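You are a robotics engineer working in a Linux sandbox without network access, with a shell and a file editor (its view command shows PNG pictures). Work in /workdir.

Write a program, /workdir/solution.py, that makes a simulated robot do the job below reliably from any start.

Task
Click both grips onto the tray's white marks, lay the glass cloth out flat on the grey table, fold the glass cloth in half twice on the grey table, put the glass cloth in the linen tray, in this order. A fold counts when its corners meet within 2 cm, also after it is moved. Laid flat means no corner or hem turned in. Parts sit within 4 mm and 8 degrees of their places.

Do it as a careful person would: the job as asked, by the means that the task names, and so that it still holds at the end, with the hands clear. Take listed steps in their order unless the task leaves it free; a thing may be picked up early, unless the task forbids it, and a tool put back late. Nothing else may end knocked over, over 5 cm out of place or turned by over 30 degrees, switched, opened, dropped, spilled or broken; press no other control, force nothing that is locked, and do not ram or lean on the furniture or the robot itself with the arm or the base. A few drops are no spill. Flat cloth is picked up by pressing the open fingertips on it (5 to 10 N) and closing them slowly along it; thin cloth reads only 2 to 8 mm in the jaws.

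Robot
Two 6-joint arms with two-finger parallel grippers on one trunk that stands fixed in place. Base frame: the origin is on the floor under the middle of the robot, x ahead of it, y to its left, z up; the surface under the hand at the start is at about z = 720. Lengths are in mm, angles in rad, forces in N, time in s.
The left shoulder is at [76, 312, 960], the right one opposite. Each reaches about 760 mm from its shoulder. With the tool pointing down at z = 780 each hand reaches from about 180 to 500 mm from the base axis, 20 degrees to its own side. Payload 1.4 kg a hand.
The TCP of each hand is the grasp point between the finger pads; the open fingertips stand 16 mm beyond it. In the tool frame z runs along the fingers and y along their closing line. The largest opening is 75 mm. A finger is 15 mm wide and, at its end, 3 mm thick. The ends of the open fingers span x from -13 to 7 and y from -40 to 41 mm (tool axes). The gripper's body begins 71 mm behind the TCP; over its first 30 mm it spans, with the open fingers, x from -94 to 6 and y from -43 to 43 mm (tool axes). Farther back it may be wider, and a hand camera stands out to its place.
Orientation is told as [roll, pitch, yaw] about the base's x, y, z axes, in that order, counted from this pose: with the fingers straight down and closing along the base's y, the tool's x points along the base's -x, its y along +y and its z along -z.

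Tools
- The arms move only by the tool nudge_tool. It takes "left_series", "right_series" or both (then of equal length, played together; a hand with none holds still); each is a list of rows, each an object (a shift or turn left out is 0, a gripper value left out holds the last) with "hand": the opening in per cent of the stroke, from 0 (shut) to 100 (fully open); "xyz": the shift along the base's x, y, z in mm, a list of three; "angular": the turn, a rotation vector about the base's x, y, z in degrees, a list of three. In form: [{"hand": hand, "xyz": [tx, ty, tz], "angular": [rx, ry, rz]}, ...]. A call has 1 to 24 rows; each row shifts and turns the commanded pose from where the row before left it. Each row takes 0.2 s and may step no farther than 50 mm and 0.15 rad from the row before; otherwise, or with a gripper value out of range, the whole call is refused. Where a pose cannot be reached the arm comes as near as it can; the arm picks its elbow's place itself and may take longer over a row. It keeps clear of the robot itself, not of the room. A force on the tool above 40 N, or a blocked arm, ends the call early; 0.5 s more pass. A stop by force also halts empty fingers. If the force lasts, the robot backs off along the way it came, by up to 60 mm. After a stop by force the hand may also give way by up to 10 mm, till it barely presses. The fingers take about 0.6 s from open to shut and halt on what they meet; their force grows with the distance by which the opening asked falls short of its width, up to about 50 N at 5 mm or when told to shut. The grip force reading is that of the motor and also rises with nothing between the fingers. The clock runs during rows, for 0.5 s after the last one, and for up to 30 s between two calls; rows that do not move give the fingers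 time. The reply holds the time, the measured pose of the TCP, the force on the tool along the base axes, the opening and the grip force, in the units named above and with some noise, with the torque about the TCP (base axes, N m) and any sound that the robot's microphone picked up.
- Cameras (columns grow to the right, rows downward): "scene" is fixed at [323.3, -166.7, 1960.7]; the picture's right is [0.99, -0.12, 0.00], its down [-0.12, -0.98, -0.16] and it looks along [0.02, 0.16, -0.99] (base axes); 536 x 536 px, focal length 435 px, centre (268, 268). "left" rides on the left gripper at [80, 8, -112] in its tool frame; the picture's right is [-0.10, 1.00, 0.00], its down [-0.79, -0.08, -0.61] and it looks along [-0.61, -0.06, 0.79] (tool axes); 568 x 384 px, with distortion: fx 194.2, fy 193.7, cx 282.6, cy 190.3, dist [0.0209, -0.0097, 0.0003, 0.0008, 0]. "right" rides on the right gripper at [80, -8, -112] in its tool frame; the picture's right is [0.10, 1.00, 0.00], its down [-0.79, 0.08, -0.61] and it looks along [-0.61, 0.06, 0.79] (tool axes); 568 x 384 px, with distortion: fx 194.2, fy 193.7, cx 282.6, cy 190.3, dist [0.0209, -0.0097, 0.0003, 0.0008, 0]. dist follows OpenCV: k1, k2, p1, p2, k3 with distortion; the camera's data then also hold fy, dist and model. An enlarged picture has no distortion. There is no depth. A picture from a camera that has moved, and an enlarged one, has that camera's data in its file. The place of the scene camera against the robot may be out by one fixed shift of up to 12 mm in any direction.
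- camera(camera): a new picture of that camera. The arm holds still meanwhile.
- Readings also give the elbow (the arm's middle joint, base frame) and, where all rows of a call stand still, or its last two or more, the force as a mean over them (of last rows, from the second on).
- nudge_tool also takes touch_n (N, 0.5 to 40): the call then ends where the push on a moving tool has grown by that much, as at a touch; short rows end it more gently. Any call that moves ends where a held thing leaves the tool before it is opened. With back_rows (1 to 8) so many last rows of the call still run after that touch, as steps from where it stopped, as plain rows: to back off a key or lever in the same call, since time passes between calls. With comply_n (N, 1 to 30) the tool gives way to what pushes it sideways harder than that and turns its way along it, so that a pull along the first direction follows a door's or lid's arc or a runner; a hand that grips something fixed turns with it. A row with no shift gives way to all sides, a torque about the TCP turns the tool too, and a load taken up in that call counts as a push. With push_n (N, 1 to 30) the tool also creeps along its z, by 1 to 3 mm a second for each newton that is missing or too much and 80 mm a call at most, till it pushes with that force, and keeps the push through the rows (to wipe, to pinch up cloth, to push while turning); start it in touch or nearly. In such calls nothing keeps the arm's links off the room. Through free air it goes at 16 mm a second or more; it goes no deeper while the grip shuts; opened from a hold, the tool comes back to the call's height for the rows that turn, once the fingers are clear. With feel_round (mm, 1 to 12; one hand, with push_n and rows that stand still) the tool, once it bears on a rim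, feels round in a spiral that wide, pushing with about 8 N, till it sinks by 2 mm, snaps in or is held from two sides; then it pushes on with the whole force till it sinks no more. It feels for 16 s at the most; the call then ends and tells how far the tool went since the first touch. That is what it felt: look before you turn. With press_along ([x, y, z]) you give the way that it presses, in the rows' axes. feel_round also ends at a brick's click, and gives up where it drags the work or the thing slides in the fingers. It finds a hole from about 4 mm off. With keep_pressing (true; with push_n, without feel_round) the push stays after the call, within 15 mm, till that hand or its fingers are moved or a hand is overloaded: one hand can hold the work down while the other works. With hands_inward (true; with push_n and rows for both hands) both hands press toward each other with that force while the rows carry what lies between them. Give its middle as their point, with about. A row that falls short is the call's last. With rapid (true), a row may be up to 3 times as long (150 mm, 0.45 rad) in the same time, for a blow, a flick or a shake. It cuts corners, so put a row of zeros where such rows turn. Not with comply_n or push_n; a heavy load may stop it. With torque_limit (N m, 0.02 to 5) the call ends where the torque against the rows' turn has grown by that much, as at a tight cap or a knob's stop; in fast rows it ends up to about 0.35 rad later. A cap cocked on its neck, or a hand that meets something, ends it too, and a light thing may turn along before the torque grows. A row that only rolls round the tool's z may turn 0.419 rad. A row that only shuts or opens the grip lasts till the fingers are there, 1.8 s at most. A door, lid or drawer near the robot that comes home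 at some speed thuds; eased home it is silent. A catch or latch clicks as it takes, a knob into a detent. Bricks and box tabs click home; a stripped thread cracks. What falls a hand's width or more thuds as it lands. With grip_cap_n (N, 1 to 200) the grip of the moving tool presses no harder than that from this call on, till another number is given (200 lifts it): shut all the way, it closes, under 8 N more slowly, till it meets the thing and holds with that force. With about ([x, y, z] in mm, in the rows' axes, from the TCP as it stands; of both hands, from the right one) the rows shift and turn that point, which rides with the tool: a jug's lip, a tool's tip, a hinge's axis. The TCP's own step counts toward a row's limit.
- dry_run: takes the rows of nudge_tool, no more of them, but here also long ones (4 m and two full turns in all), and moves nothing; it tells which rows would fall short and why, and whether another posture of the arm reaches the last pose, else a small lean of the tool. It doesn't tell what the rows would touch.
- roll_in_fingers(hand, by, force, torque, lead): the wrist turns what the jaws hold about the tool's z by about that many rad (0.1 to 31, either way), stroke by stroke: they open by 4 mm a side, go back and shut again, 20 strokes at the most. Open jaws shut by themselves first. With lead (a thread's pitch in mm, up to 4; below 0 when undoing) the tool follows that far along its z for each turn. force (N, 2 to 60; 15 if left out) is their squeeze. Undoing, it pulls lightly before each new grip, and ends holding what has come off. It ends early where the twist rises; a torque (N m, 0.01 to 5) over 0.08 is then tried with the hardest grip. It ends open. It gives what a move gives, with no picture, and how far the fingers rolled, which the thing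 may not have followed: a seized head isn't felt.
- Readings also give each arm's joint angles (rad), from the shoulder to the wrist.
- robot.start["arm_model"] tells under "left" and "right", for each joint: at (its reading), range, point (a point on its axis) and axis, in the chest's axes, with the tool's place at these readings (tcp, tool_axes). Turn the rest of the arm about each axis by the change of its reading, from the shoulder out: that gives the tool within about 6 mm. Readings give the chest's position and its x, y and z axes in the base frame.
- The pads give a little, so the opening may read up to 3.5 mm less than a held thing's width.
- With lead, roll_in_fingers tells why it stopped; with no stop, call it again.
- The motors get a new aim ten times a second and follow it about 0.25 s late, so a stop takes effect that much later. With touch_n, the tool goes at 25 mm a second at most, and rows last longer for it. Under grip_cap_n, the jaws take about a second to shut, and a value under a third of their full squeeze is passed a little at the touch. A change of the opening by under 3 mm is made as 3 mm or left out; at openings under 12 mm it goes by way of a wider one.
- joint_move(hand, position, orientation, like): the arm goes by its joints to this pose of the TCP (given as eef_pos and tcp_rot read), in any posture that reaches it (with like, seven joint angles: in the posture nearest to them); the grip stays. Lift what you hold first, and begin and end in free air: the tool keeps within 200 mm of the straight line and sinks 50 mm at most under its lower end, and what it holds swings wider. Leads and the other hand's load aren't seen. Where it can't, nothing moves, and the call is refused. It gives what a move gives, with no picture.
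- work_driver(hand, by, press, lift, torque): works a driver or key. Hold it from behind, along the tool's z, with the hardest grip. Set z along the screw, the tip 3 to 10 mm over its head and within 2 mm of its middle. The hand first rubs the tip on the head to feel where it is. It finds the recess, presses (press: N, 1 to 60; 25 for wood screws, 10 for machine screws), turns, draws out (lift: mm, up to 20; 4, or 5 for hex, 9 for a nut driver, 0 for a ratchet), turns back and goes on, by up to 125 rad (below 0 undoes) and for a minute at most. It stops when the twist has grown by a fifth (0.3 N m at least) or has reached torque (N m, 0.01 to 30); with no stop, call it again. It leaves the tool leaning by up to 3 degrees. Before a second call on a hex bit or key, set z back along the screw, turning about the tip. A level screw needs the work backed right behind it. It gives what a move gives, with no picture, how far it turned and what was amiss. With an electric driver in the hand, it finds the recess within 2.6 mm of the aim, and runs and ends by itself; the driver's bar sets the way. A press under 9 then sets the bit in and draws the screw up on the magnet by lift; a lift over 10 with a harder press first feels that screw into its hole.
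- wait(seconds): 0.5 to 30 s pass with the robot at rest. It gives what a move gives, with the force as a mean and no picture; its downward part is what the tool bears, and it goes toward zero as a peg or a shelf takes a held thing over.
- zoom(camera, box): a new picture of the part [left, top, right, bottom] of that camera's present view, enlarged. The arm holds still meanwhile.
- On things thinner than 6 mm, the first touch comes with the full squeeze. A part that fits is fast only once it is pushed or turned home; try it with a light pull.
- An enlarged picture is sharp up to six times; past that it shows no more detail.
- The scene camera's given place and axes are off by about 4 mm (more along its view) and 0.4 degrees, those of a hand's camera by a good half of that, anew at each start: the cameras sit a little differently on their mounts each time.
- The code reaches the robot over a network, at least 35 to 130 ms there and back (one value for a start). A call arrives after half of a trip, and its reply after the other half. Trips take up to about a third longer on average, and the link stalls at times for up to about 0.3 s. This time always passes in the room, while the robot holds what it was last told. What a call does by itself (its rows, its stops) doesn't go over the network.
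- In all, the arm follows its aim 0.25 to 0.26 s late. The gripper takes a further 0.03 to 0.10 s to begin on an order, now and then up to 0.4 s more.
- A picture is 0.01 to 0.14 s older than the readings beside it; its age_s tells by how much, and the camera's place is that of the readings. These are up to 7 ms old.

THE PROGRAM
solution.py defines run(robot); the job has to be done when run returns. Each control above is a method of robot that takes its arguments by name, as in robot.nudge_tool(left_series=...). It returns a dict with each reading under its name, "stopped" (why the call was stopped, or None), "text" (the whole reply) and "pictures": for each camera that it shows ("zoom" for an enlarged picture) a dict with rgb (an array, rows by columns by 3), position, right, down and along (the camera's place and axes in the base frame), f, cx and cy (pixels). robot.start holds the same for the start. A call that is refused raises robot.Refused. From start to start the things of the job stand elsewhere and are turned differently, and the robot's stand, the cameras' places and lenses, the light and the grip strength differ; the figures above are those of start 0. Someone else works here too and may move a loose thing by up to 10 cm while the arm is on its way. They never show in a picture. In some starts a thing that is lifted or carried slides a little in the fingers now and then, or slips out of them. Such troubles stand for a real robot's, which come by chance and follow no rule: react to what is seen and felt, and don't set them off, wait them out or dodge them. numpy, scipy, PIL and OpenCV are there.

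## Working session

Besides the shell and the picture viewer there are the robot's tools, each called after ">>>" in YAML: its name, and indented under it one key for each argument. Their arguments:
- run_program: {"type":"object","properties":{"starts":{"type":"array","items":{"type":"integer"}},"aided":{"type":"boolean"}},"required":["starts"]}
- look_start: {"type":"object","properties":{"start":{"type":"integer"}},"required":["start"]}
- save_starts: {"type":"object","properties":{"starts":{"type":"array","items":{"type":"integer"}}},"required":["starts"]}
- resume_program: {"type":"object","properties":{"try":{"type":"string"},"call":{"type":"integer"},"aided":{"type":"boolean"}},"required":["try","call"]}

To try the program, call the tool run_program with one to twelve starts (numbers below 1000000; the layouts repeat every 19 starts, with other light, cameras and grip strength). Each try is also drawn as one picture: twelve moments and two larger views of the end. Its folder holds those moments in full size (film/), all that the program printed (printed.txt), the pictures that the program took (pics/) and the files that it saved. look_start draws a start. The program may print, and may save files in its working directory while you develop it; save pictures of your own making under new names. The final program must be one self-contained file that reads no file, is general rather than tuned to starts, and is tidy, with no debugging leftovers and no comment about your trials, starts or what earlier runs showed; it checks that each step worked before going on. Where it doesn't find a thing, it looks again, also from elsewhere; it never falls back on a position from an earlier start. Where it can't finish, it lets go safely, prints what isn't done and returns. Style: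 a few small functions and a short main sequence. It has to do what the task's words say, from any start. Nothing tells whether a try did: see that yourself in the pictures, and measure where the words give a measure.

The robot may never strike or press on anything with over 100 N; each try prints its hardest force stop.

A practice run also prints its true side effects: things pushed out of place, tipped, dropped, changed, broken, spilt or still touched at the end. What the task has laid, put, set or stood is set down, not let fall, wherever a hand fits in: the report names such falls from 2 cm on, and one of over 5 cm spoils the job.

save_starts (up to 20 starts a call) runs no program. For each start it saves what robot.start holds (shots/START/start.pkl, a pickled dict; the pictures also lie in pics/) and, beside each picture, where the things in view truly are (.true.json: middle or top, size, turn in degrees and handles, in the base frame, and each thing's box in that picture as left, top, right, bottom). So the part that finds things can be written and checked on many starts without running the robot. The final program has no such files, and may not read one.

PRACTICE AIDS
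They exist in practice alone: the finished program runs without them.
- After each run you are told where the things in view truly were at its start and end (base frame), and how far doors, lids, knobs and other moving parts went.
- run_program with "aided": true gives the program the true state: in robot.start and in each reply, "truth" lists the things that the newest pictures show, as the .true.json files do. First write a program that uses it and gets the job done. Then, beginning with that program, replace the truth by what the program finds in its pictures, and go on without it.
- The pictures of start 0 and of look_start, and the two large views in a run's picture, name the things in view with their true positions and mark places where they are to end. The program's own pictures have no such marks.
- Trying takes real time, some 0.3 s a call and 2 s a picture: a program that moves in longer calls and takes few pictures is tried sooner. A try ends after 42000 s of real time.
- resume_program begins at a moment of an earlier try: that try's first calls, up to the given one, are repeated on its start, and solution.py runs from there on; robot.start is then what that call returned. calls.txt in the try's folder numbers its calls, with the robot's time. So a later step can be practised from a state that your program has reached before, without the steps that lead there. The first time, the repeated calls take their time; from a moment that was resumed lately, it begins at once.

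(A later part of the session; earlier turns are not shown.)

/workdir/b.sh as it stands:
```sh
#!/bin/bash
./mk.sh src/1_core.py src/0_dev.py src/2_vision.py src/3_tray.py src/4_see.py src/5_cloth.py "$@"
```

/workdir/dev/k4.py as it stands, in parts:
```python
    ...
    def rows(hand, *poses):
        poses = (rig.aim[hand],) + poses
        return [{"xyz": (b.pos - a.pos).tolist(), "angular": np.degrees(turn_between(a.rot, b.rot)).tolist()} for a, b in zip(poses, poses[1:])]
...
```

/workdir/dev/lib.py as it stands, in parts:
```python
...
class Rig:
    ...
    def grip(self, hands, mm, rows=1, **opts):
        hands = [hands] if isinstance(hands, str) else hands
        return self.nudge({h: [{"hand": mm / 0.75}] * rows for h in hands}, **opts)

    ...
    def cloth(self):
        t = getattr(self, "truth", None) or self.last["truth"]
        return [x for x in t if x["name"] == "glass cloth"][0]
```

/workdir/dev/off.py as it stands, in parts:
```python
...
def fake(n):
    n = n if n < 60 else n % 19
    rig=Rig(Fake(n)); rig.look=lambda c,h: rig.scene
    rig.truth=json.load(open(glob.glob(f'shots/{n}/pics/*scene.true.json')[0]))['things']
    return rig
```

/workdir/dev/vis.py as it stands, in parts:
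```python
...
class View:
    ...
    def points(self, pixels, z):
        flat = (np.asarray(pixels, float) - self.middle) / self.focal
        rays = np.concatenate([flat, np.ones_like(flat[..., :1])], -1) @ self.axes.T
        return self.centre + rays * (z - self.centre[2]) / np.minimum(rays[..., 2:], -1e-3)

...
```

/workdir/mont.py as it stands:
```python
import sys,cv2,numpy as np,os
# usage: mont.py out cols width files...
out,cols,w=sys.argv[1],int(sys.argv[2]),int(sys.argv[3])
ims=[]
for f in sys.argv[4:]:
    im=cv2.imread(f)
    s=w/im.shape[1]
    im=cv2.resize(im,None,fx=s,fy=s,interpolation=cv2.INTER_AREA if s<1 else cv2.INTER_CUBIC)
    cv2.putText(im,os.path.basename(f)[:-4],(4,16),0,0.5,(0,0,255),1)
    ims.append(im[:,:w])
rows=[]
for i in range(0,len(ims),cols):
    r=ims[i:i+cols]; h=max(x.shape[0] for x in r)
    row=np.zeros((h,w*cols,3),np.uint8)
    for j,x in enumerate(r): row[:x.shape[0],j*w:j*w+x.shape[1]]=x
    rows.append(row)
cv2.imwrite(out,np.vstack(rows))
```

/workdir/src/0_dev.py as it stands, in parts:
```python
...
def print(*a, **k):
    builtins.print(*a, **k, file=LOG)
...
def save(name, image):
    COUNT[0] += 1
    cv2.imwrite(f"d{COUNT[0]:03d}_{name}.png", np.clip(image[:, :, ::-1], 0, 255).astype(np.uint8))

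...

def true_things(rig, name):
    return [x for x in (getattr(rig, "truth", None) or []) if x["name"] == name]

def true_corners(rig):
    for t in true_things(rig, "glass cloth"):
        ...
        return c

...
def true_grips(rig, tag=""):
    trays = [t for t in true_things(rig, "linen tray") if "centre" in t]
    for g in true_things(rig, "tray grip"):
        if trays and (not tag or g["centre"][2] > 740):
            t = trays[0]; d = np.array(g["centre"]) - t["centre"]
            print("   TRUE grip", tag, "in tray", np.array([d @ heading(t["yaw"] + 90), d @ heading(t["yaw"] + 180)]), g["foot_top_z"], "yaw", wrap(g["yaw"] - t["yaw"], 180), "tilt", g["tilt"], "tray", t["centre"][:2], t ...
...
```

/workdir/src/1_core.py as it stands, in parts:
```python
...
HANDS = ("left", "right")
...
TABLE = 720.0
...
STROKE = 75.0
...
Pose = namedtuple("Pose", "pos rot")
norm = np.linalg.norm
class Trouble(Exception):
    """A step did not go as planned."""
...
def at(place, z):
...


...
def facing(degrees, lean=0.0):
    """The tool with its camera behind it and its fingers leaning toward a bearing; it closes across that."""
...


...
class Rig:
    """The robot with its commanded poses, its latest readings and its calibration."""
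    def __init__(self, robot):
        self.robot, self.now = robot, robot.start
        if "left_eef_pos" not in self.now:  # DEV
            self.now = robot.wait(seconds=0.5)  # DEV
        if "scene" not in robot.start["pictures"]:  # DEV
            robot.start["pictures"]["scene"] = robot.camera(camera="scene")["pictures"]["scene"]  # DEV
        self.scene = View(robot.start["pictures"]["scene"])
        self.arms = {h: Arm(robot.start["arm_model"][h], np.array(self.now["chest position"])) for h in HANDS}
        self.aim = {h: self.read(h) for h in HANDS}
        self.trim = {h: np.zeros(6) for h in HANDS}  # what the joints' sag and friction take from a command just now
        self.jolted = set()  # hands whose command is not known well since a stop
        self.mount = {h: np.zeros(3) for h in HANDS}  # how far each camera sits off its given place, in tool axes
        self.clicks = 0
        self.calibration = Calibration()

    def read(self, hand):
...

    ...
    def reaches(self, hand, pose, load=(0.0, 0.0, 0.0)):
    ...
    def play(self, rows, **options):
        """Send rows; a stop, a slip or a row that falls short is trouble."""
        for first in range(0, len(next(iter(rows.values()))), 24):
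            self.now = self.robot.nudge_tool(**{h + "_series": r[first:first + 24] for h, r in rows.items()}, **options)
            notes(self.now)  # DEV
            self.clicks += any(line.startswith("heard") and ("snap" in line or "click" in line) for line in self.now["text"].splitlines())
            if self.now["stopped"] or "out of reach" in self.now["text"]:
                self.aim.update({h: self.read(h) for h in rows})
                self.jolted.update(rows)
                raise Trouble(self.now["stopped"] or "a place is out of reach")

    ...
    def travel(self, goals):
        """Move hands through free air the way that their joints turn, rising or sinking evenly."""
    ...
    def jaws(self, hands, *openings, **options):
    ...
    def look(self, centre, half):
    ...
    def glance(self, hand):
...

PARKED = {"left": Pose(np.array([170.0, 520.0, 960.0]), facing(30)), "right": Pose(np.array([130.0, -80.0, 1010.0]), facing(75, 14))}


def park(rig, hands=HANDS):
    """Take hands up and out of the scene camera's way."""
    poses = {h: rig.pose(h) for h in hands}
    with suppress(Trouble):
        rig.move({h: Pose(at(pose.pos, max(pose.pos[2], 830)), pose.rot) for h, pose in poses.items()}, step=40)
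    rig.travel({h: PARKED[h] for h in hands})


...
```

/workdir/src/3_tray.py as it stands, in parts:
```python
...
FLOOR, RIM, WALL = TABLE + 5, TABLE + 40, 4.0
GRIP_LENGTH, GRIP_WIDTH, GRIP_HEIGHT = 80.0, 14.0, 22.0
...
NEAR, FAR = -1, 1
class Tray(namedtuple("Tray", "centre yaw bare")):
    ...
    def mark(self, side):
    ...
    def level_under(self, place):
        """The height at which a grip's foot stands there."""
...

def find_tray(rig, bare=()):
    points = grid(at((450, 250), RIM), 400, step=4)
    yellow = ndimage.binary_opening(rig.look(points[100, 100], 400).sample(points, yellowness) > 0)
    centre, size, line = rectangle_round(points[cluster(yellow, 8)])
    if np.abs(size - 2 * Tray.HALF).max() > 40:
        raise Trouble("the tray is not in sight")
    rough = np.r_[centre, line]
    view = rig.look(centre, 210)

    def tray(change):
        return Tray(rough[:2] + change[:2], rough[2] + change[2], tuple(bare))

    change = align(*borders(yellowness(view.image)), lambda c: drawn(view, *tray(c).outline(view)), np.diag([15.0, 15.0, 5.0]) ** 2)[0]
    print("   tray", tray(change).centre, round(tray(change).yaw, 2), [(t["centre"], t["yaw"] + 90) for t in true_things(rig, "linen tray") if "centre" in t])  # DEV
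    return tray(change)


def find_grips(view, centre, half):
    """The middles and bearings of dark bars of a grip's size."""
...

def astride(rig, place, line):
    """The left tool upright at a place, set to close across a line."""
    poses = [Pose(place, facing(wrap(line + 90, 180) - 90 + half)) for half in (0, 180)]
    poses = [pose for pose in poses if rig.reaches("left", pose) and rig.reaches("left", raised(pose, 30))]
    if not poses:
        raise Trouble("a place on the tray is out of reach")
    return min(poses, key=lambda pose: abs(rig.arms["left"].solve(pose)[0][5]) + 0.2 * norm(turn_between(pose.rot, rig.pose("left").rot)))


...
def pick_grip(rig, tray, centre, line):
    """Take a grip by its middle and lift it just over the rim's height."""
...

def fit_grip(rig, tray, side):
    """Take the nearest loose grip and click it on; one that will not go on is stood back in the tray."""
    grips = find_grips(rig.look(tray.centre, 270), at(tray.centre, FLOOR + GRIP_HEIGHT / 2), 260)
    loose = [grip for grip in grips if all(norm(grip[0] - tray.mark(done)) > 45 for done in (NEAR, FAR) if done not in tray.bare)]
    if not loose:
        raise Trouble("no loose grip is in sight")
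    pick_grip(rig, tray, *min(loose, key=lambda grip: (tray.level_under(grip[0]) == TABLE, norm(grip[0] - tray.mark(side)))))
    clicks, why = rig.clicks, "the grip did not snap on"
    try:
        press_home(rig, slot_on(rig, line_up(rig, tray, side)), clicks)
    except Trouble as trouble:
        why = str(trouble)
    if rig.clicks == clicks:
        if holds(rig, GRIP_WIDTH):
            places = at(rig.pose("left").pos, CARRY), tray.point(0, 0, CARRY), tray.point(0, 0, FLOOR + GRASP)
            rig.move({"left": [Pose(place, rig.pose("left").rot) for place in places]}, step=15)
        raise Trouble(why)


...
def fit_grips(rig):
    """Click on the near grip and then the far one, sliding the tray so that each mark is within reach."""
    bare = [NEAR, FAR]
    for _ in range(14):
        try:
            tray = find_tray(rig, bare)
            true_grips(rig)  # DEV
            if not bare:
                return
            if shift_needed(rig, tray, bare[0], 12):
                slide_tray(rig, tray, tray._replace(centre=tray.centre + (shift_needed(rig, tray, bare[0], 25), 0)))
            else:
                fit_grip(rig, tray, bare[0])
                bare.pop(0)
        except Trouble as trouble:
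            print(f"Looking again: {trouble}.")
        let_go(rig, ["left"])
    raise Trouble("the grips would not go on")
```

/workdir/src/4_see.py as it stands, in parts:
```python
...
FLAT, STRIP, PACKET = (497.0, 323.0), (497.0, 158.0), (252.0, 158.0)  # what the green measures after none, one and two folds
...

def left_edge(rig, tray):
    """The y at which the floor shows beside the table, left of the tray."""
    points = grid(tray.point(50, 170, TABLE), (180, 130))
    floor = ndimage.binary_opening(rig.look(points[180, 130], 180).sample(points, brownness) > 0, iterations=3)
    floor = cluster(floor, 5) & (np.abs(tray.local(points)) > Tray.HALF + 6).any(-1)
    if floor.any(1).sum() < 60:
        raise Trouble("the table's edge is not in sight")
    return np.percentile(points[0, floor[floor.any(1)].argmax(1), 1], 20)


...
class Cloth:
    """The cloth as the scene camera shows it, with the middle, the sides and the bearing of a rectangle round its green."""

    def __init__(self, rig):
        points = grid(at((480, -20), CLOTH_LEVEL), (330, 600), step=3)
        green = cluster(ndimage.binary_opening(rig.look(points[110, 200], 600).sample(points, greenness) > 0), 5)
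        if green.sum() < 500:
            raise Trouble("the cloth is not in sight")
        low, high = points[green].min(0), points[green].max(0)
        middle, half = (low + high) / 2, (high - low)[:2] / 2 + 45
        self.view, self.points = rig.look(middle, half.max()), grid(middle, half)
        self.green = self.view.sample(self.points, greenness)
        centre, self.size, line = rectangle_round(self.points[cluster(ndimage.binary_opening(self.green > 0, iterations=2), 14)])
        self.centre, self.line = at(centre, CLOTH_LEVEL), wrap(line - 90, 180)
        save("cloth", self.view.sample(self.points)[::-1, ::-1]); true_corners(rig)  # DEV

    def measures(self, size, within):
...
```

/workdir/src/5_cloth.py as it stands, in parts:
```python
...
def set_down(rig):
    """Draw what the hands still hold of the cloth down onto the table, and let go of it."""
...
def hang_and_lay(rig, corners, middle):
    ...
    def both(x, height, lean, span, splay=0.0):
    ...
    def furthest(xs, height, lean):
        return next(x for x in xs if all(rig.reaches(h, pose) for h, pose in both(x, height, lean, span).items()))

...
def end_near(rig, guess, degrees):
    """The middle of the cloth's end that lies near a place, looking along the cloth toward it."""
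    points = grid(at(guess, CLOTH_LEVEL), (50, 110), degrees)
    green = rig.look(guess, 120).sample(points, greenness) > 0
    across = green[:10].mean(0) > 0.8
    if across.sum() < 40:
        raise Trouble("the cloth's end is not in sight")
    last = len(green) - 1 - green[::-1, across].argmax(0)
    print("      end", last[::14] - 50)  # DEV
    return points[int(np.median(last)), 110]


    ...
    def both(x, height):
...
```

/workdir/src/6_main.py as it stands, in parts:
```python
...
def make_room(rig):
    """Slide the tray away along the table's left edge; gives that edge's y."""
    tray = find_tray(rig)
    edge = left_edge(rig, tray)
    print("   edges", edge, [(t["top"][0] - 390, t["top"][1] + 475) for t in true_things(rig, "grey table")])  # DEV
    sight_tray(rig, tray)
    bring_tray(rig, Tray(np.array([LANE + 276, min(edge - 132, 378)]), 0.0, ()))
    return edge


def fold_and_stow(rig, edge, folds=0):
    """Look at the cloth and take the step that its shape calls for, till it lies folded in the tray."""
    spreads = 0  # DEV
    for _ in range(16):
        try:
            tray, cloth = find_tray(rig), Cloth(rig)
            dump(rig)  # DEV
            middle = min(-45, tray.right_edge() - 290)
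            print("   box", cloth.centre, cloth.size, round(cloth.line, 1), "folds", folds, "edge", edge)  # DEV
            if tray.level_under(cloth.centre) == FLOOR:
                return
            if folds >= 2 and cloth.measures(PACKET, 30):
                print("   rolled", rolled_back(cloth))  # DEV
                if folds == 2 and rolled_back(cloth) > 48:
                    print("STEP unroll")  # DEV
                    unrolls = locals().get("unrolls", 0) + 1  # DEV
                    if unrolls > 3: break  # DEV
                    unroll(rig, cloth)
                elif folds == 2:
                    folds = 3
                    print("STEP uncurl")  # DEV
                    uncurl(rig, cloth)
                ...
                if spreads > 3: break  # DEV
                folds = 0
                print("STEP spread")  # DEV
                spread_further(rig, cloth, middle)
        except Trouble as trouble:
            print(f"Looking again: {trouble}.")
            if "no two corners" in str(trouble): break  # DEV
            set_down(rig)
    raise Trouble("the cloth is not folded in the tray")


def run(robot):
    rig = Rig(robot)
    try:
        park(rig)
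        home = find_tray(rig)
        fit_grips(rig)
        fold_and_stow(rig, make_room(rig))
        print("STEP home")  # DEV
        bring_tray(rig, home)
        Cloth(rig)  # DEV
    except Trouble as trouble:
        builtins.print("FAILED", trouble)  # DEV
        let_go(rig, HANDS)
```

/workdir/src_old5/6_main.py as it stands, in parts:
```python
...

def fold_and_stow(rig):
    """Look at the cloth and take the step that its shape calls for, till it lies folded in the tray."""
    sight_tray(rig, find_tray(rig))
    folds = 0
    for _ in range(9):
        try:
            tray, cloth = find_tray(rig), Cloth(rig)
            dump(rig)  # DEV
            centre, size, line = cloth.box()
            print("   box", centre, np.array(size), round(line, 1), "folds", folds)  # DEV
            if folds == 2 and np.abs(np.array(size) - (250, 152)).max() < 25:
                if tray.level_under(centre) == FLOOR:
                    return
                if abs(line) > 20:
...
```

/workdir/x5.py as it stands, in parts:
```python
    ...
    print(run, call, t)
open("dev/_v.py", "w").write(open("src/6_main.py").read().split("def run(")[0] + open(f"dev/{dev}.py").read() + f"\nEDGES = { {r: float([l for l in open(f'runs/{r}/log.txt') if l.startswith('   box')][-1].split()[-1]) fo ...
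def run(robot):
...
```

```bash
cd /workdir && python3 - <<'EOF'
def sub(p, *pairs):
    s=open(p).read()
    for a,b in pairs:
        assert a in s, (p,a)
        s=s.replace(a,b)
    open(p,'w').write(s)
sub('src/0_dev.py', ('''def true_things(rig, name):
    return''','''RIG = []
def true_things(rig, name):
    rig = rig or (RIG[0] if RIG else None)
    return'''))
sub('src/1_core.py',
('''        self.robot, self.now = robot, robot.start
''','''        self.robot, self.now = robot, robot.start
        RIG[:] = [self]  # DEV
'''),
('''            self.now = self.robot.nudge_tool(**{h + "_series": r[first:first + 24] for h, r in rows.items()}, **options)
''','''            try:
                self.now = self.robot.nudge_tool(**{h + "_series": r[first:first + 24] for h, r in rows.items()}, **options)
            except self.robot.Refused as refusal:
                self.now = {**self.now, "stopped": f"refused: {refusal}", "text": ""}
'''),
('"""Send rows; a stop, a slip or a row that falls short is trouble."""','"""Send rows; a refusal, a stop, a slip or a row that falls short is trouble."""'),
('''


PARKED =''','''

PARKED ='''))
s=open('src/1_core.py').read()
s=s.replace('''

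def park(rig''','''LOOKOUT = {"left": Pose(np.array([300.0, 270.0, 1000.0]), facing(0, -12)), "right": Pose(np.array([300.0, -140.0, 1000.0]), facing(0, -12))}


def park(rig''')
s+='''

def search(rig, find, *args):
    """Let a function find its thing with the scene camera or else with a hand's, from high over the table."""
    for hand in HANDS:
        with suppress(Trouble):
            return find(rig.look, *args)
        print("   SEARCH", find.__name__, hand)  # DEV
        rig.travel({hand: LOOKOUT[hand]})
        view = rig.glance(hand)
        park(rig, [hand])
        with suppress(Trouble):
            return find(lambda centre, half: view, *args)
    return find(rig.look, *args)
'''
open('src/1_core.py','w').write(s)
sub('src/3_tray.py',
("def find_tray(rig, bare=()):","def find_tray(look, bare=()):"),
("rig.look(points[100, 100], 400)","look(points[100, 100], 400)"),
("view = rig.look(centre, 210)","view = look(centre, 210)"),
('true_things(rig, "linen tray")','true_things(None, "linen tray")'),
("tray = find_tray(rig)","tray = search(rig, find_tray)"),
("tray = find_tray(rig, bare)","tray = search(rig, find_tray, bare)"),
('''def fit_grip(rig, tray, side):
    """Take the nearest loose grip and click it on; one that will not go on is stood back in the tray."""
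    grips = find_grips(rig.look(tray.centre, 270), at(tray.centre, FLOOR + GRIP_HEIGHT / 2), 260)
    loose = [grip for grip in grips if all(norm(grip[0] - tray.mark(done)) > 45 for done in (NEAR, FAR) if done not in tray.bare)]
    if not loose:
        raise Trouble("no loose grip is in sight")
    pick_grip(rig, tray, *min(loose, key=lambda grip: (tray.level_under(grip[0]) == TABLE, norm(grip[0] - tray.mark(side)))))
''','''def fit_grip(rig, tray, side):
    """Take a loose grip and click it on; one that will not go on is stood back in the tray."""
    pick_grip(rig, tray, *search(rig, loose_grip, tray, side))
'''),
('''def astride(''','''def loose_grip(look, tray, side):
    """The loose grip that is nearest to a mark."""
    grips = find_grips(look(tray.centre, 270), at(tray.centre, FLOOR + GRIP_HEIGHT / 2), 260)
    loose = [grip for grip in grips if all(norm(grip[0] - tray.mark(done)) > 45 for done in (NEAR, FAR) if done not in tray.bare)]
    if not loose:
        raise Trouble("no loose grip is in sight")
    return min(loose, key=lambda grip: (tray.level_under(grip[0]) == TABLE, norm(grip[0] - tray.mark(side))))


def astride('''))
sub('src/4_see.py',
("def left_edge(rig, tray):","def left_edge(look, tray):"),
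("rig.look(","look("),
("def __init__(self, rig):","def __init__(self, look):"),
("The cloth as the scene camera shows it","The cloth as a camera shows it"),
("true_corners(rig)","true_corners(None)"))
s=open('src/6_main.py').read()
s=s[:s.index("def run(")]+'''def attempt(rig, what, step, *args):
    """Give what a step gives, or True; where it fails, let go and say what is not done."""
    try:
        return step(rig, *args) or True
    except Trouble as trouble:
        print(f"Not done: {what} ({trouble}).")
        builtins.print("FAILED", what, trouble)  # DEV
        with suppress(Trouble):
            set_down(rig)
        return False


def run(robot):
    rig = Rig(robot)
    with suppress(Trouble):
        park(rig)
    if home := attempt(rig, "any part of the job", search, find_tray):
        if attempt(rig, "clicking on both grips, and all work on the cloth", fit_grips):
            attempt(rig, "folding the cloth and putting it in the tray", fold_and_stow)
        print("STEP home")  # DEV
        attempt(rig, "putting the tray back in its place", bring_tray, home)
        Cloth(rig.look)  # DEV
'''
open('src/6_main.py','w').write(s)
sub('src/6_main.py',
('''    tray = find_tray(rig)
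    edge = left_edge(rig, tray)
''','''    tray = search(rig, find_tray)
    edge = search(rig, left_edge, tray)
'''),
('''def fold_and_stow(rig, edge, folds=0):
    """Look at the cloth and take the step that its shape calls for, till it lies folded in the tray."""
''','''def fold_and_stow(rig):
    """Look at the cloth and take the step that its shape calls for, till it lies folded in the tray."""
    make_room = (lambda rig: rig.resumed[0]) if hasattr(rig, "resumed") else globals()["make_room"]  # DEV
    edge, folds = make_room(rig), 0
    folds = rig.resumed[1] if hasattr(rig, "resumed") else 0  # DEV
'''),
("tray, cloth = find_tray(rig), Cloth(rig)","tray, cloth = search(rig, find_tray), search(rig, Cloth)"),
('''            if tray.level_under(cloth.centre) == FLOOR:
                return
''','''            if tray.level_under(cloth.centre) == FLOOR:
                if not cloth.measures(PACKET, 24):
                    print("Not done: the cloth is in the tray, but its folds have slipped.")
                return
'''),
('''raise Trouble("the cloth is not folded in the tray")''','''raise Trouble(("it does not lie flat", "the first fold failed", "the second fold failed", "it is folded, but still on the table")[folds])'''))
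sub('src/5_cloth.py',
('''        return next(x for x in xs if all(rig.reaches(h, pose) for h, pose in both(x, height, lean, span).items()))''',
 '''        return next((x for x in xs if all(rig.reaches(h, pose) for h, pose in both(x, height, lean, span).items())), xs[-1])'''))
EOF
grep -n "PARKED =" -B3 -A4 src/1_core.py
cat > dev/_v.py <<'EOF'
def run(robot):
    rig = Rig(robot); park(rig)
    tray = find_tray(rig.look, (NEAR, FAR)); cloth = Cloth(rig.look)
    print("scene", tray, cloth.centre, cloth.size, loose_grip(rig.look, tray, NEAR), left_edge(rig.look, tray))
    for hand in HANDS:
        print(hand, rig.reaches(hand, LOOKOUT[hand]))
        rig.travel({hand: LOOKOUT[hand]})
        view = rig.glance(hand); save("out", view.image)
        park(rig, [hand])
        for f, a in ((find_tray, [(NEAR, FAR)]), (Cloth, []), (loose_grip, [tray, NEAR]), (left_edge, [tray])):
            try:
                r = f(lambda c, h: view, *a)
                print(hand, f.__name__, (r.centre, r.size) if f is Cloth else r)
            except Exception as e: print(hand, f.__name__, repr(e))
EOF
./b.sh dev/_v.py
```

```text
337-        return view.moved(pose.pos, change)
338-
339-
340:PARKED = {"left": Pose(np.array([170.0, 520.0, 960.0]), facing(30)), "right": Pose(np.array([130.0, -80.0, 1010.0]), facing(75, 14))}
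341-LOOKOUT = {"left": Pose(np.array([300.0, 270.0, 1000.0]), facing(0, -12)), "right": Pose(np.array([300.0, -140.0, 1000.0]), facing(0, -12))}
342-
343-
344-def park(rig, hands=HANDS):
built
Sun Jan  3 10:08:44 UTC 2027
```

>>> run_program:
  starts: [1,2,3]
  aided: true

```text
start 1: the program crashed; ended at 8 s after 9 calls; force stops 0; side effects: none; picture: runs/168_start1/film.png
truly, at the start (base frame, mm): linen tray middle [440.0, 248.0, 740.0], turned -91.0 degrees; tray grip middle [391.0, 270.0, 736.0], turned -91.0 degrees; tray grip middle [490.0, 227.0, 736.0], turned -91.0 degrees; glass cloth middle [489.0, -268.0, 738.0], its own corners [[434.0, -154.0, 721.0], [576.0, -178.0, 721.0], [482.0, -300.0, 743.0], [325.0, -360.0, 722.0]], 30% lying open; grey table top [597.0, -61.0, 720.0], turned -90.0 degrees; linen tray top [440.0, 248.0, 725.0], turned -1.0 degrees
truly, at the end (base frame, mm): linen tray middle [440.0, 248.0, 740.0], turned -91.0 degrees; tray grip middle [391.0, 270.0, 736.0], turned -91.0 degrees; tray grip middle [490.0, 227.0, 736.0], turned -91.0 degrees; glass cloth middle [489.0, -268.0, 738.0], its own corners [[434.0, -154.0, 721.0], [576.0, -178.0, 721.0], [482.0, -300.0, 743.0], [325.0, -360.0, 722.0]], 30% lying open; grey table top [597.0, -61.0, 720.0], turned -90.0 degrees; linen tray top [440.0, 248.0, 725.0], turned -1.0 degrees
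Traceback (most recent call last):
  File "solution.py", line 1518, in run
    rig.travel({hand: LOOKOUT[hand]})
    ~~~~~~~~~~^^^^^^^^^^^^^^^^^^^^^^^
  File "solution.py", line 247, in travel
    self.move(paths, step=48)
    ~~~~~~~~~^^^^^^^^^^^^^^^^
  File "solution.py", line 233, in move
    self.steer({h: [self.command(h, pose, load) for pose in path] for h, path in paths.items()}, step, **options)
    ~~~~~~~~~~^^^^^^^^^^^^^^^^^^^^^^^^^^^^^^^^^^^^^^^^^^^^^^^^^^^^^^^^^^^^^^^^^^^^^^^^^^^^^^^^^^^^^^^^^^^^^^^^^^^
  File "solution.py", line 228, in steer
    self.play(rows, **options)
    ~~~~~~~~~^^^^^^^^^^^^^^^^^
  File "solution.py", line 216, in play
    raise Trouble(self.now["stopped"] or "a place is out of reach")
<run_path>.Trouble: a place is out of reach

start 2: the program crashed; ended at 7 s after 9 calls; force stops 0; side effects: none; picture: runs/168_start2/film.png
truly, at the start (base frame, mm): linen tray middle [405.0, 291.0, 740.0], turned -80.0 degrees; tray grip middle [352.0, 303.0, 736.0], turned -80.0 degrees; tray grip middle [457.0, 280.0, 736.0], turned -80.0 degrees; glass cloth middle [439.0, -218.0, 738.0], its own corners [[384.0, -104.0, 721.0], [526.0, -128.0, 721.0], [432.0, -250.0, 743.0], [275.0, -310.0, 722.0]], 30% lying open; grey table top [547.0, -11.0, 720.0], turned -90.0 degrees; linen tray top [405.0, 291.0, 725.0], turned 10.0 degrees
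truly, at the end (base frame, mm): linen tray middle [405.0, 291.0, 740.0], turned -80.0 degrees; tray grip middle [352.0, 303.0, 736.0], turned -80.0 degrees; tray grip middle [457.0, 280.0, 736.0], turned -80.0 degrees; glass cloth middle [439.0, -218.0, 738.0], its own corners [[384.0, -104.0, 721.0], [526.0, -128.0, 721.0], [432.0, -250.0, 743.0], [275.0, -310.0, 722.0]], 30% lying open; grey table top [547.0, -11.0, 720.0], turned -90.0 degrees; linen tray top [405.0, 291.0, 725.0], turned 10.0 degrees
Traceback (most recent call last):
  File "solution.py", line 1518, in run
    rig.travel({hand: LOOKOUT[hand]})
    ~~~~~~~~~~^^^^^^^^^^^^^^^^^^^^^^^
  File "solution.py", line 247, in travel
    self.move(paths, step=48)
    ~~~~~~~~~^^^^^^^^^^^^^^^^
  File "solution.py", line 233, in move
    self.steer({h: [self.command(h, pose, load) for pose in path] for h, path in paths.items()}, step, **options)
    ~~~~~~~~~~^^^^^^^^^^^^^^^^^^^^^^^^^^^^^^^^^^^^^^^^^^^^^^^^^^^^^^^^^^^^^^^^^^^^^^^^^^^^^^^^^^^^^^^^^^^^^^^^^^^
  File "solution.py", line 228, in steer
    self.play(rows, **options)
    ~~~~~~~~~^^^^^^^^^^^^^^^^^
  File "solution.py", line 216, in play
    raise Trouble(self.now["stopped"] or "a place is out of reach")
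<run_path>.Trouble: a place is out of reach

start 3: the program crashed; ended at 7 s after 9 calls; force stops 0; side effects: none; picture: runs/168_start3/film.png
truly, at the start (base frame, mm): linen tray middle [454.0, 299.0, 740.0], turned -93.0 degrees; tray grip middle [405.0, 321.0, 736.0], turned -93.0 degrees; tray grip middle [503.0, 276.0, 736.0], turned -93.0 degrees; glass cloth middle [489.0, -218.0, 738.0], its own corners [[434.0, -104.0, 721.0], [576.0, -128.0, 721.0], [482.0, -250.0, 743.0], [325.0, -310.0, 722.0]], 30% lying open; grey table top [597.0, -11.0, 720.0], turned -90.0 degrees; linen tray top [454.0, 299.0, 725.0], turned -3.0 degrees
truly, at the end (base frame, mm): linen tray middle [454.0, 299.0, 740.0], turned -93.0 degrees; tray grip middle [405.0, 321.0, 736.0], turned -93.0 degrees; tray grip middle [503.0, 276.0, 736.0], turned -93.0 degrees; glass cloth middle [489.0, -218.0, 738.0], its own corners [[434.0, -104.0, 721.0], [576.0, -128.0, 721.0], [482.0, -250.0, 743.0], [325.0, -310.0, 722.0]], 30% lying open; grey table top [597.0, -11.0, 720.0], turned -90.0 degrees; linen tray top [454.0, 299.0, 725.0], turned -3.0 degrees
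Traceback (most recent call last):
  File "solution.py", line 1518, in run
    rig.travel({hand: LOOKOUT[hand]})
    ~~~~~~~~~~^^^^^^^^^^^^^^^^^^^^^^^
  File "solution.py", line 247, in travel
    self.move(paths, step=48)
    ~~~~~~~~~^^^^^^^^^^^^^^^^
  File "solution.py", line 233, in move
    self.steer({h: [self.command(h, pose, load) for pose in path] for h, path in paths.items()}, step, **options)
    ~~~~~~~~~~^^^^^^^^^^^^^^^^^^^^^^^^^^^^^^^^^^^^^^^^^^^^^^^^^^^^^^^^^^^^^^^^^^^^^^^^^^^^^^^^^^^^^^^^^^^^^^^^^^^
  File "solution.py", line 228, in steer
    self.play(rows, **options)
    ~~~~~~~~~^^^^^^^^^^^^^^^^^
  File "solution.py", line 216, in play
    raise Trouble(self.now["stopped"] or "a place is out of reach")
<run_path>.Trouble: a place is out of reach
```

```bash
cd /workdir && python3 - <<'EOF'
p='src/1_core.py'; s=open(p).read()
a=s.index("LOOKOUT = "); b=s.index("\n",a)
s=s[:a]+'LOOKOUT = {"left": Pose(np.array([420.0, 150.0, 960.0]), facing(-75, 8)), "right": Pose(np.array([400.0, -70.0, 960.0]), facing(70, 8))}'+s[b:]
open(p,'w').write(s)
EOF
./b.sh dev/_v.py; cat dev/off.py | head -40
```

```text
built
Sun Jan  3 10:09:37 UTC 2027
# offline helper: load the sources with a fake robot made from a saved start
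import sys,pickle,json,glob,builtins,os
os.chdir('/workdir')
for f in ('1_core','0_dev','2_vision','3_tray','4_see','5_cloth','6_main'): exec(open(f'src/{f}.py').read())
def save(*a): pass
class Fake:
    def __init__(s,n): s.start=pickle.load(open(f'shots/{n}/start.pkl','rb'))
def fake(n):
    n = n if n < 60 else n % 19
    rig=Rig(Fake(n)); rig.look=lambda c,h: rig.scene
    rig.truth=json.load(open(glob.glob(f'shots/{n}/pics/*scene.true.json')[0]))['things']
    return rig
```

>>> run_program:
  starts: [1,2,3]
  aided: true

```text
start 1: the program ran to its end; ended at 19 s after 16 calls; force stops 0; side effects: none; picture: runs/169_start1/film.png
truly, at the start (base frame, mm): linen tray middle [440.0, 248.0, 740.0], turned -91.0 degrees; tray grip middle [391.0, 270.0, 736.0], turned -91.0 degrees; tray grip middle [490.0, 227.0, 736.0], turned -91.0 degrees; glass cloth middle [489.0, -268.0, 738.0], its own corners [[434.0, -154.0, 721.0], [576.0, -178.0, 721.0], [482.0, -300.0, 743.0], [325.0, -360.0, 722.0]], 30% lying open; grey table top [597.0, -61.0, 720.0], turned -90.0 degrees; linen tray top [440.0, 248.0, 725.0], turned -1.0 degrees
truly, at the end (base frame, mm): linen tray middle [440.0, 248.0, 740.0], turned -91.0 degrees; tray grip middle [391.0, 270.0, 736.0], turned -91.0 degrees; tray grip middle [490.0, 227.0, 736.0], turned -91.0 degrees; glass cloth middle [489.0, -268.0, 738.0], its own corners [[434.0, -154.0, 721.0], [576.0, -178.0, 721.0], [482.0, -300.0, 743.0], [325.0, -360.0, 722.0]], 30% lying open; grey table top [597.0, -61.0, 720.0], turned -90.0 degrees; linen tray top [440.0, 248.0, 725.0], turned -1.0 degrees

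start 2: the program ran to its end; ended at 19 s after 16 calls; force stops 0; side effects: none; picture: runs/169_start2/film.png
truly, at the start (base frame, mm): linen tray middle [405.0, 291.0, 740.0], turned -80.0 degrees; tray grip middle [352.0, 303.0, 736.0], turned -80.0 degrees; tray grip middle [457.0, 280.0, 736.0], turned -80.0 degrees; glass cloth middle [439.0, -218.0, 738.0], its own corners [[384.0, -104.0, 721.0], [526.0, -128.0, 721.0], [432.0, -250.0, 743.0], [275.0, -310.0, 722.0]], 30% lying open; grey table top [547.0, -11.0, 720.0], turned -90.0 degrees; linen tray top [405.0, 291.0, 725.0], turned 10.0 degrees
truly, at the end (base frame, mm): linen tray middle [405.0, 291.0, 740.0], turned -80.0 degrees; tray grip middle [352.0, 303.0, 736.0], turned -80.0 degrees; tray grip middle [457.0, 280.0, 736.0], turned -80.0 degrees; glass cloth middle [439.0, -218.0, 738.0], its own corners [[384.0, -104.0, 721.0], [526.0, -128.0, 721.0], [432.0, -250.0, 743.0], [275.0, -310.0, 722.0]], 30% lying open; grey table top [547.0, -11.0, 720.0], turned -90.0 degrees; linen tray top [405.0, 291.0, 725.0], turned 10.0 degrees

start 3: the program ran to its end; ended at 18 s after 16 calls; force stops 0; side effects: none; picture: runs/169_start3/film.png
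truly, at the start (base frame, mm): linen tray middle [454.0, 299.0, 740.0], turned -93.0 degrees; tray grip middle [405.0, 321.0, 736.0], turned -93.0 degrees; tray grip middle [503.0, 276.0, 736.0], turned -93.0 degrees; glass cloth middle [489.0, -218.0, 738.0], its own corners [[434.0, -104.0, 721.0], [576.0, -128.0, 721.0], [482.0, -250.0, 743.0], [325.0, -310.0, 722.0]], 30% lying open; grey table top [597.0, -11.0, 720.0], turned -90.0 degrees; linen tray top [454.0, 299.0, 725.0], turned -3.0 degrees
truly, at the end (base frame, mm): linen tray middle [454.0, 299.0, 740.0], turned -93.0 degrees; tray grip middle [405.0, 321.0, 736.0], turned -93.0 degrees; tray grip middle [503.0, 276.0, 736.0], turned -93.0 degrees; glass cloth middle [489.0, -218.0, 738.0], its own corners [[434.0, -104.0, 721.0], [576.0, -128.0, 721.0], [482.0, -250.0, 743.0], [325.0, -310.0, 722.0]], 30% lying open; grey table top [597.0, -11.0, 720.0], turned -90.0 degrees; linen tray top [454.0, 299.0, 725.0], turned -3.0 degrees
```

```bash
cd /workdir && for s in 1 2 3; do grep -v "TRUE\|   tray\|      grip" runs/169_start$s/log.txt | cut -c1-260; done; python3 mont.py m.png 2 560 runs/169_start*/d*_out.png
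```

```text
scene Tray(centre=array([429.5, 249.6]), yaw=np.float64(-1.4192797624018079), bare=(-1, 1)) [ 477.1 -288.1  722. ] [293.9 195.8] (array([380.3, 272. , 736. ]), np.float64(88.74276704799314)) 422.34379208130935
left True
left find_tray Trouble('the tray is not in sight')
left Cloth (array([ 491.6, -311.3,  722. ]), array([313.2, 213. ]))
left loose_grip Trouble('no loose grip is in sight')
left left_edge Trouble("the table's edge is not in sight")
right True
right find_tray Tray(centre=array([430.2, 241.8]), yaw=np.float64(-0.7114709374684909), bare=(-1, 1))
right Cloth Trouble('the cloth is not in sight')
right loose_grip (array([378.2, 254.6, 736. ]), np.float64(89.82825148035936))
right left_edge 436.34379208130935
scene Tray(centre=array([407.2, 293. ]), yaw=np.float64(9.758465631907757), bare=(-1, 1)) [ 436.8 -236.6  722. ] [291.4 191.5] (array([354.1, 304.9, 736. ]), np.float64(99.77352361525045)) 475.0206750375438
left True
left find_tray Trouble('the tray is not in sight')
left Cloth (array([ 456.3, -257.9,  722. ]), array([310.6, 210.1]))
left loose_grip Trouble('no loose grip is in sight')
left left_edge Trouble("the table's edge is not in sight")
right True
right find_tray Trouble('the tray is not in sight')
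right Cloth (array([ 480.2, -131.7,  722. ]), array([169.5,  95.2]))
right loose_grip (array([473. , 307.9, 736. ]), np.float64(97.88176188124785))
right left_edge Trouble("the table's edge is not in sight")
scene Tray(centre=array([456.2, 294.2]), yaw=np.float64(-3.2513844931516207), bare=(-1, 1)) [ 486.7 -247.2  722. ] [294.7 195.1] (array([407.3, 316.9, 736. ]), np.float64(86.91307899034052)) 469.09740843772227
left True
left find_tray Trouble('the tray is not in sight')
left Cloth (array([ 478.9, -259.4,  722. ]), array([288.2, 221.3]))
left loose_grip Trouble('no loose grip is in sight')
left left_edge Trouble("the table's edge is not in sight")
right True
right find_tray Trouble('the tray is not in sight')
right Cloth (array([ 541.3, -136.8,  722. ]), array([179.2, 115.2]))
right loose_grip (array([398.5, 343.3, 736. ]), np.float64(89.83008293316506))
right left_edge Trouble("the table's edge is not in sight")
```

View /workdir/m.png

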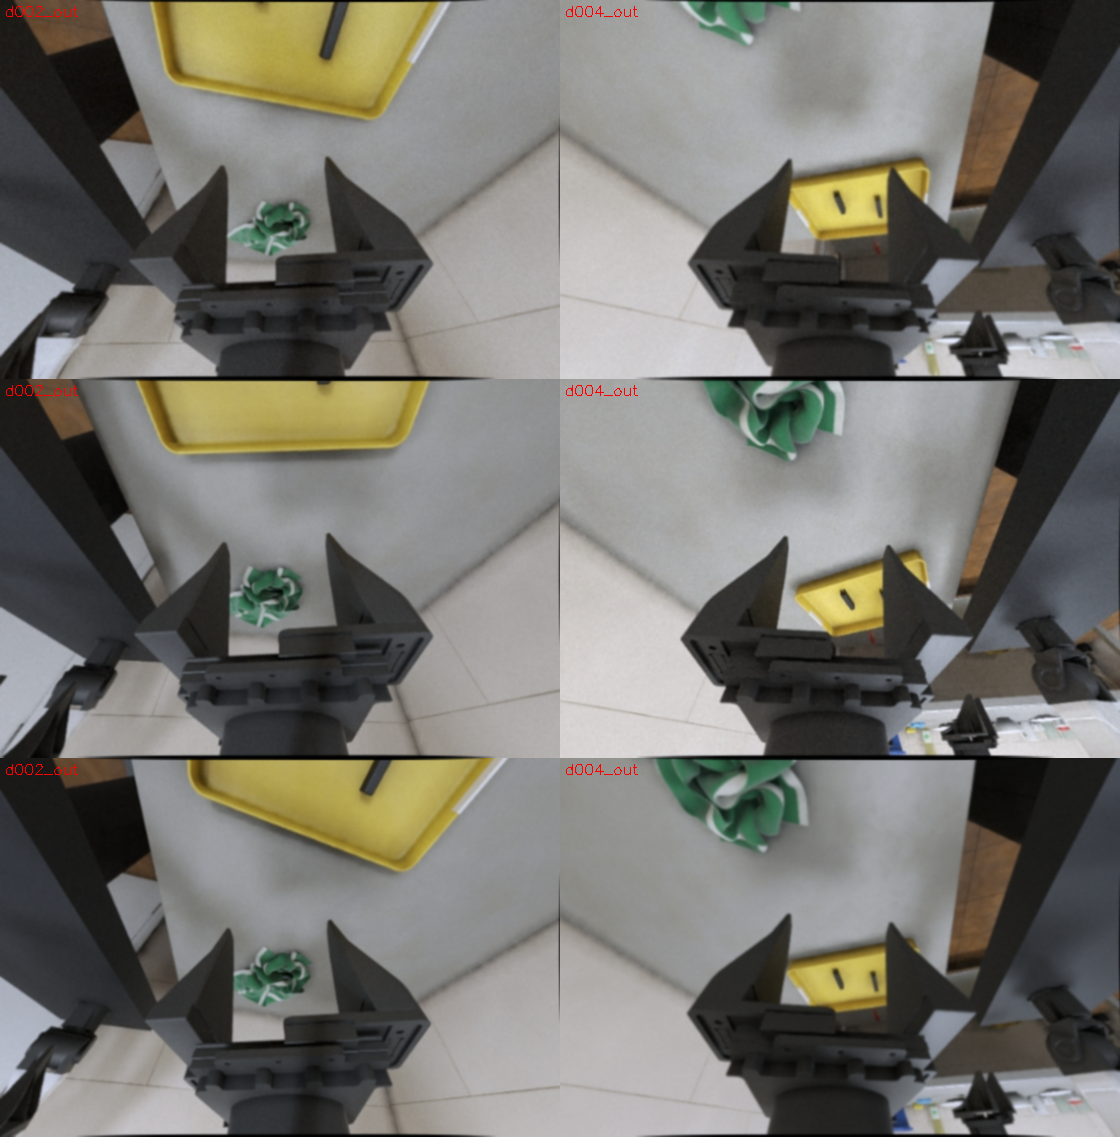

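```bash
cd /workdir && cat > /tmp/a.py <<'EOF'
exec(open('/workdir/dev/off.py').read())
rig=fake(1)
for h,y in (("left",290),("right",-170)):
  for lean in (10,15,20,25):
    builtins.print(h,lean,[(x,max([z for z in range(900,1200,20) if rig.reaches(h,Pose(np.array([x,y,z],float),facing(0,lean)))] or [0])) for x in (300,320,340,360)])
EOF
python3 /tmp/a.py
```

```text
left 10 [(300, 1040), (320, 1040), (340, 1040), (360, 1040)]
left 15 [(300, 0), (320, 1060), (340, 1060), (360, 1060)]
left 20 [(300, 0), (320, 1080), (340, 1080), (360, 1080)]
left 25 [(300, 0), (320, 0), (340, 1120), (360, 1120)]
right 10 [(300, 1040), (320, 1040), (340, 1040), (360, 1040)]
right 15 [(300, 0), (320, 1060), (340, 1060), (360, 1060)]
right 20 [(300, 0), (320, 1080), (340, 1080), (360, 1080)]
right 25 [(300, 0), (320, 0), (340, 1100), (360, 1100)]
```

```bash
cd /workdir && python3 - <<'EOF'
p='src/1_core.py'; s=open(p).read()
a=s.index("LOOKOUT = "); b=s.index("\n",a)
s=s[:a]+'LOOKOUT = {"right": Pose(np.array([310.0, -170.0, 1055.0]), facing(0, 15)), "left": Pose(np.array([310.0, 290.0, 1055.0]), facing(0, 15))}'+s[b:]
s=s.replace('''    for hand in HANDS:
        with suppress(Trouble):
            return find(rig.look, *args)''','''    for hand, lookout in LOOKOUT.items():
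        with suppress(Trouble):
            return find(rig.look, *args)''').replace("rig.travel({hand: LOOKOUT[hand]})","rig.jaws([hand], STROKE)\n        rig.travel({hand: lookout})")
open(p,'w').write(s)
EOF
./b.sh dev/_v.py
```

```text
built
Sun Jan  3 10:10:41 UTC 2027
```

>>> run_program:
  starts: [1,2,3]
  aided: true

```text
start 1: the program ran to its end; ended at 18 s after 16 calls; force stops 0; side effects: none; picture: runs/170_start1/film.png
truly, at the start (base frame, mm): linen tray middle [440.0, 248.0, 740.0], turned -91.0 degrees; tray grip middle [391.0, 270.0, 736.0], turned -91.0 degrees; tray grip middle [490.0, 227.0, 736.0], turned -91.0 degrees; glass cloth middle [489.0, -268.0, 738.0], its own corners [[434.0, -154.0, 721.0], [576.0, -178.0, 721.0], [482.0, -300.0, 743.0], [325.0, -360.0, 722.0]], 30% lying open; grey table top [597.0, -61.0, 720.0], turned -90.0 degrees; linen tray top [440.0, 248.0, 725.0], turned -1.0 degrees
truly, at the end (base frame, mm): linen tray middle [440.0, 248.0, 740.0], turned -91.0 degrees; tray grip middle [391.0, 270.0, 736.0], turned -91.0 degrees; tray grip middle [490.0, 227.0, 736.0], turned -91.0 degrees; glass cloth middle [489.0, -268.0, 738.0], its own corners [[434.0, -154.0, 721.0], [576.0, -178.0, 721.0], [482.0, -300.0, 743.0], [325.0, -360.0, 722.0]], 30% lying open; grey table top [597.0, -61.0, 720.0], turned -90.0 degrees; linen tray top [440.0, 248.0, 725.0], turned -1.0 degrees

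start 2: the program ran to its end; ended at 18 s after 16 calls; force stops 0; side effects: none; picture: runs/170_start2/film.png
truly, at the start (base frame, mm): linen tray middle [405.0, 291.0, 740.0], turned -80.0 degrees; tray grip middle [352.0, 303.0, 736.0], turned -80.0 degrees; tray grip middle [457.0, 280.0, 736.0], turned -80.0 degrees; glass cloth middle [439.0, -218.0, 738.0], its own corners [[384.0, -104.0, 721.0], [526.0, -128.0, 721.0], [432.0, -250.0, 743.0], [275.0, -310.0, 722.0]], 30% lying open; grey table top [547.0, -11.0, 720.0], turned -90.0 degrees; linen tray top [405.0, 291.0, 725.0], turned 10.0 degrees
truly, at the end (base frame, mm): linen tray middle [405.0, 291.0, 740.0], turned -80.0 degrees; tray grip middle [352.0, 303.0, 736.0], turned -80.0 degrees; tray grip middle [457.0, 280.0, 736.0], turned -80.0 degrees; glass cloth middle [439.0, -218.0, 738.0], its own corners [[384.0, -104.0, 721.0], [526.0, -128.0, 721.0], [432.0, -250.0, 743.0], [275.0, -310.0, 722.0]], 30% lying open; grey table top [547.0, -11.0, 720.0], turned -90.0 degrees; linen tray top [405.0, 291.0, 725.0], turned 10.0 degrees

start 3: the program ran to its end; ended at 18 s after 16 calls; force stops 0; side effects: none; picture: runs/170_start3/film.png
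truly, at the start (base frame, mm): linen tray middle [454.0, 299.0, 740.0], turned -93.0 degrees; tray grip middle [405.0, 321.0, 736.0], turned -93.0 degrees; tray grip middle [503.0, 276.0, 736.0], turned -93.0 degrees; glass cloth middle [489.0, -218.0, 738.0], its own corners [[434.0, -104.0, 721.0], [576.0, -128.0, 721.0], [482.0, -250.0, 743.0], [325.0, -310.0, 722.0]], 30% lying open; grey table top [597.0, -11.0, 720.0], turned -90.0 degrees; linen tray top [454.0, 299.0, 725.0], turned -3.0 degrees
truly, at the end (base frame, mm): linen tray middle [454.0, 299.0, 740.0], turned -93.0 degrees; tray grip middle [405.0, 321.0, 736.0], turned -93.0 degrees; tray grip middle [503.0, 276.0, 736.0], turned -93.0 degrees; glass cloth middle [489.0, -218.0, 738.0], its own corners [[434.0, -104.0, 721.0], [576.0, -128.0, 721.0], [482.0, -250.0, 743.0], [325.0, -310.0, 722.0]], 30% lying open; grey table top [597.0, -11.0, 720.0], turned -90.0 degrees; linen tray top [454.0, 299.0, 725.0], turned -3.0 degrees
```

```bash
cd /workdir && for s in 1 2 3; do grep -v "TRUE\|   tray\|      grip" runs/170_start$s/log.txt | cut -c1-260; done; python3 mont.py m.png 2 400 runs/170_start*/d*_out.png
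```

```text
scene Tray(centre=array([429.5, 249.6]), yaw=np.float64(-1.423535987120866), bare=(-1, 1)) [ 477.1 -288.1  722. ] [293.9 195.8] (array([380.3, 272. , 736. ]), np.float64(88.73833745652556)) 422.33923254816045
left True
left find_tray Tray(centre=array([435.9, 246.8]), yaw=np.float64(-0.9610195685117225), bare=(-1, 1))
left Cloth (array([ 498. , -302.9,  722. ]), array([300.7, 216.9]))
left loose_grip (array([386.9, 268.1, 736. ]), np.float64(88.68175440724049))
left left_edge 421.33923254816045
right True
right find_tray Tray(centre=array([426.9, 235.5]), yaw=np.float64(-1.4067620437566348), bare=(-1, 1))
right Cloth (array([ 488.9, -302.7,  722. ]), array([291., 208.]))
right loose_grip (array([370.3, 250.5, 736. ]), np.float64(89.51756921647456))
right left_edge Trouble("the table's edge is not in sight")
scene Tray(centre=array([407.2, 293. ]), yaw=np.float64(9.758157598287067), bare=(-1, 1)) [ 436.8 -236.6  722. ] [291.4 191.5] (array([354.1, 304.9, 736. ]), np.float64(99.77488847211481)) 475.0127914858862
left True
left find_tray Tray(centre=array([408.8, 293.9]), yaw=np.float64(11.591894538116255), bare=(-1, 1))
left Cloth (array([ 465.9, -248.6,  722. ]), array([296.7, 222.7]))
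left loose_grip (array([357.9, 303.5, 736. ]), np.float64(101.0976707070682))
left left_edge 475.0127914858862
right True
right find_tray Tray(centre=array([427.8, 304.7]), yaw=np.float64(10.332023983039136), bare=(-1, 1))
right Cloth (array([ 460.8, -243.6,  722. ]), array([299.8, 214.1]))
right loose_grip (array([379.8, 321. , 736. ]), np.float64(96.39147444030915))
right left_edge Trouble("the table's edge is not in sight")
scene Tray(centre=array([456.2, 294.2]), yaw=np.float64(-3.2513929296851454), bare=(-1, 1)) [ 486.7 -247.2  722. ] [294.7 195.1] (array([407.3, 316.9, 736. ]), np.float64(86.91136726986828)) 469.09739218305936
left True
left find_tray Tray(centre=array([473.1, 302.3]), yaw=np.float64(-8.45858758905934), bare=(-1, 1))
left Cloth (array([ 459.4, -217.6,  722. ]), array([268. , 212.5]))
left loose_grip (array([431.3, 333.8, 736. ]), np.float64(79.84925375433701))
left left_edge 489.09739218305936
right True
right find_tray Tray(centre=array([448.7, 314. ]), yaw=np.float64(1.4470840547030563), bare=(-1, 1))
right Cloth (array([ 520.8, -238.2,  722. ]), array([299.9, 222. ]))
right loose_grip (array([402.3, 334. , 736. ]), np.float64(87.92142974871615))
right left_edge Trouble("the table's edge is not in sight")
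```

View /workdir/m.png

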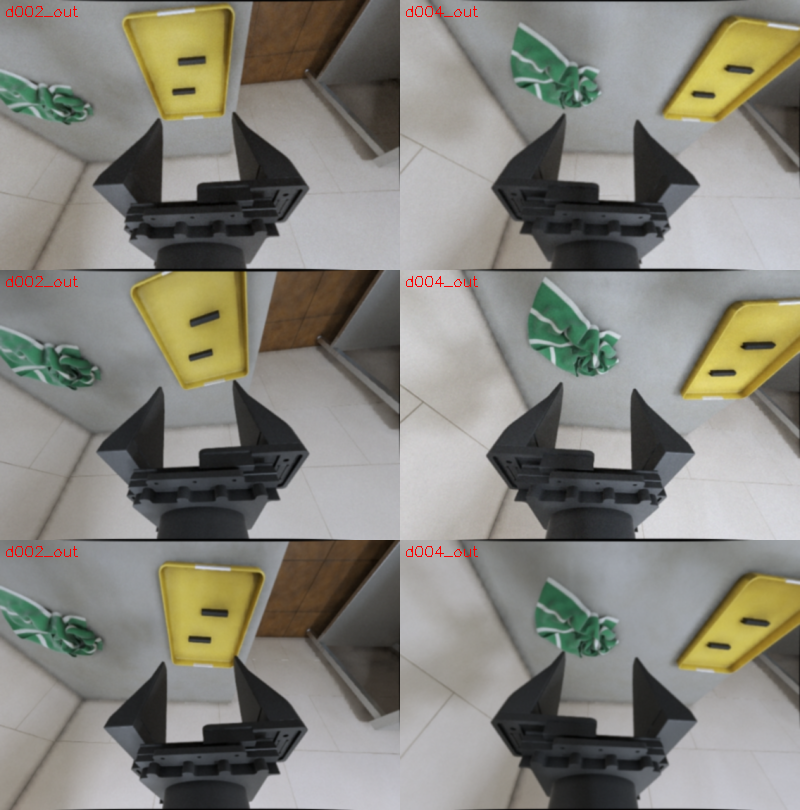

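```bash
cd /workdir && ./b.sh src/6_main.py
```

```text
built
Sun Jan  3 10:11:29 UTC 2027
```

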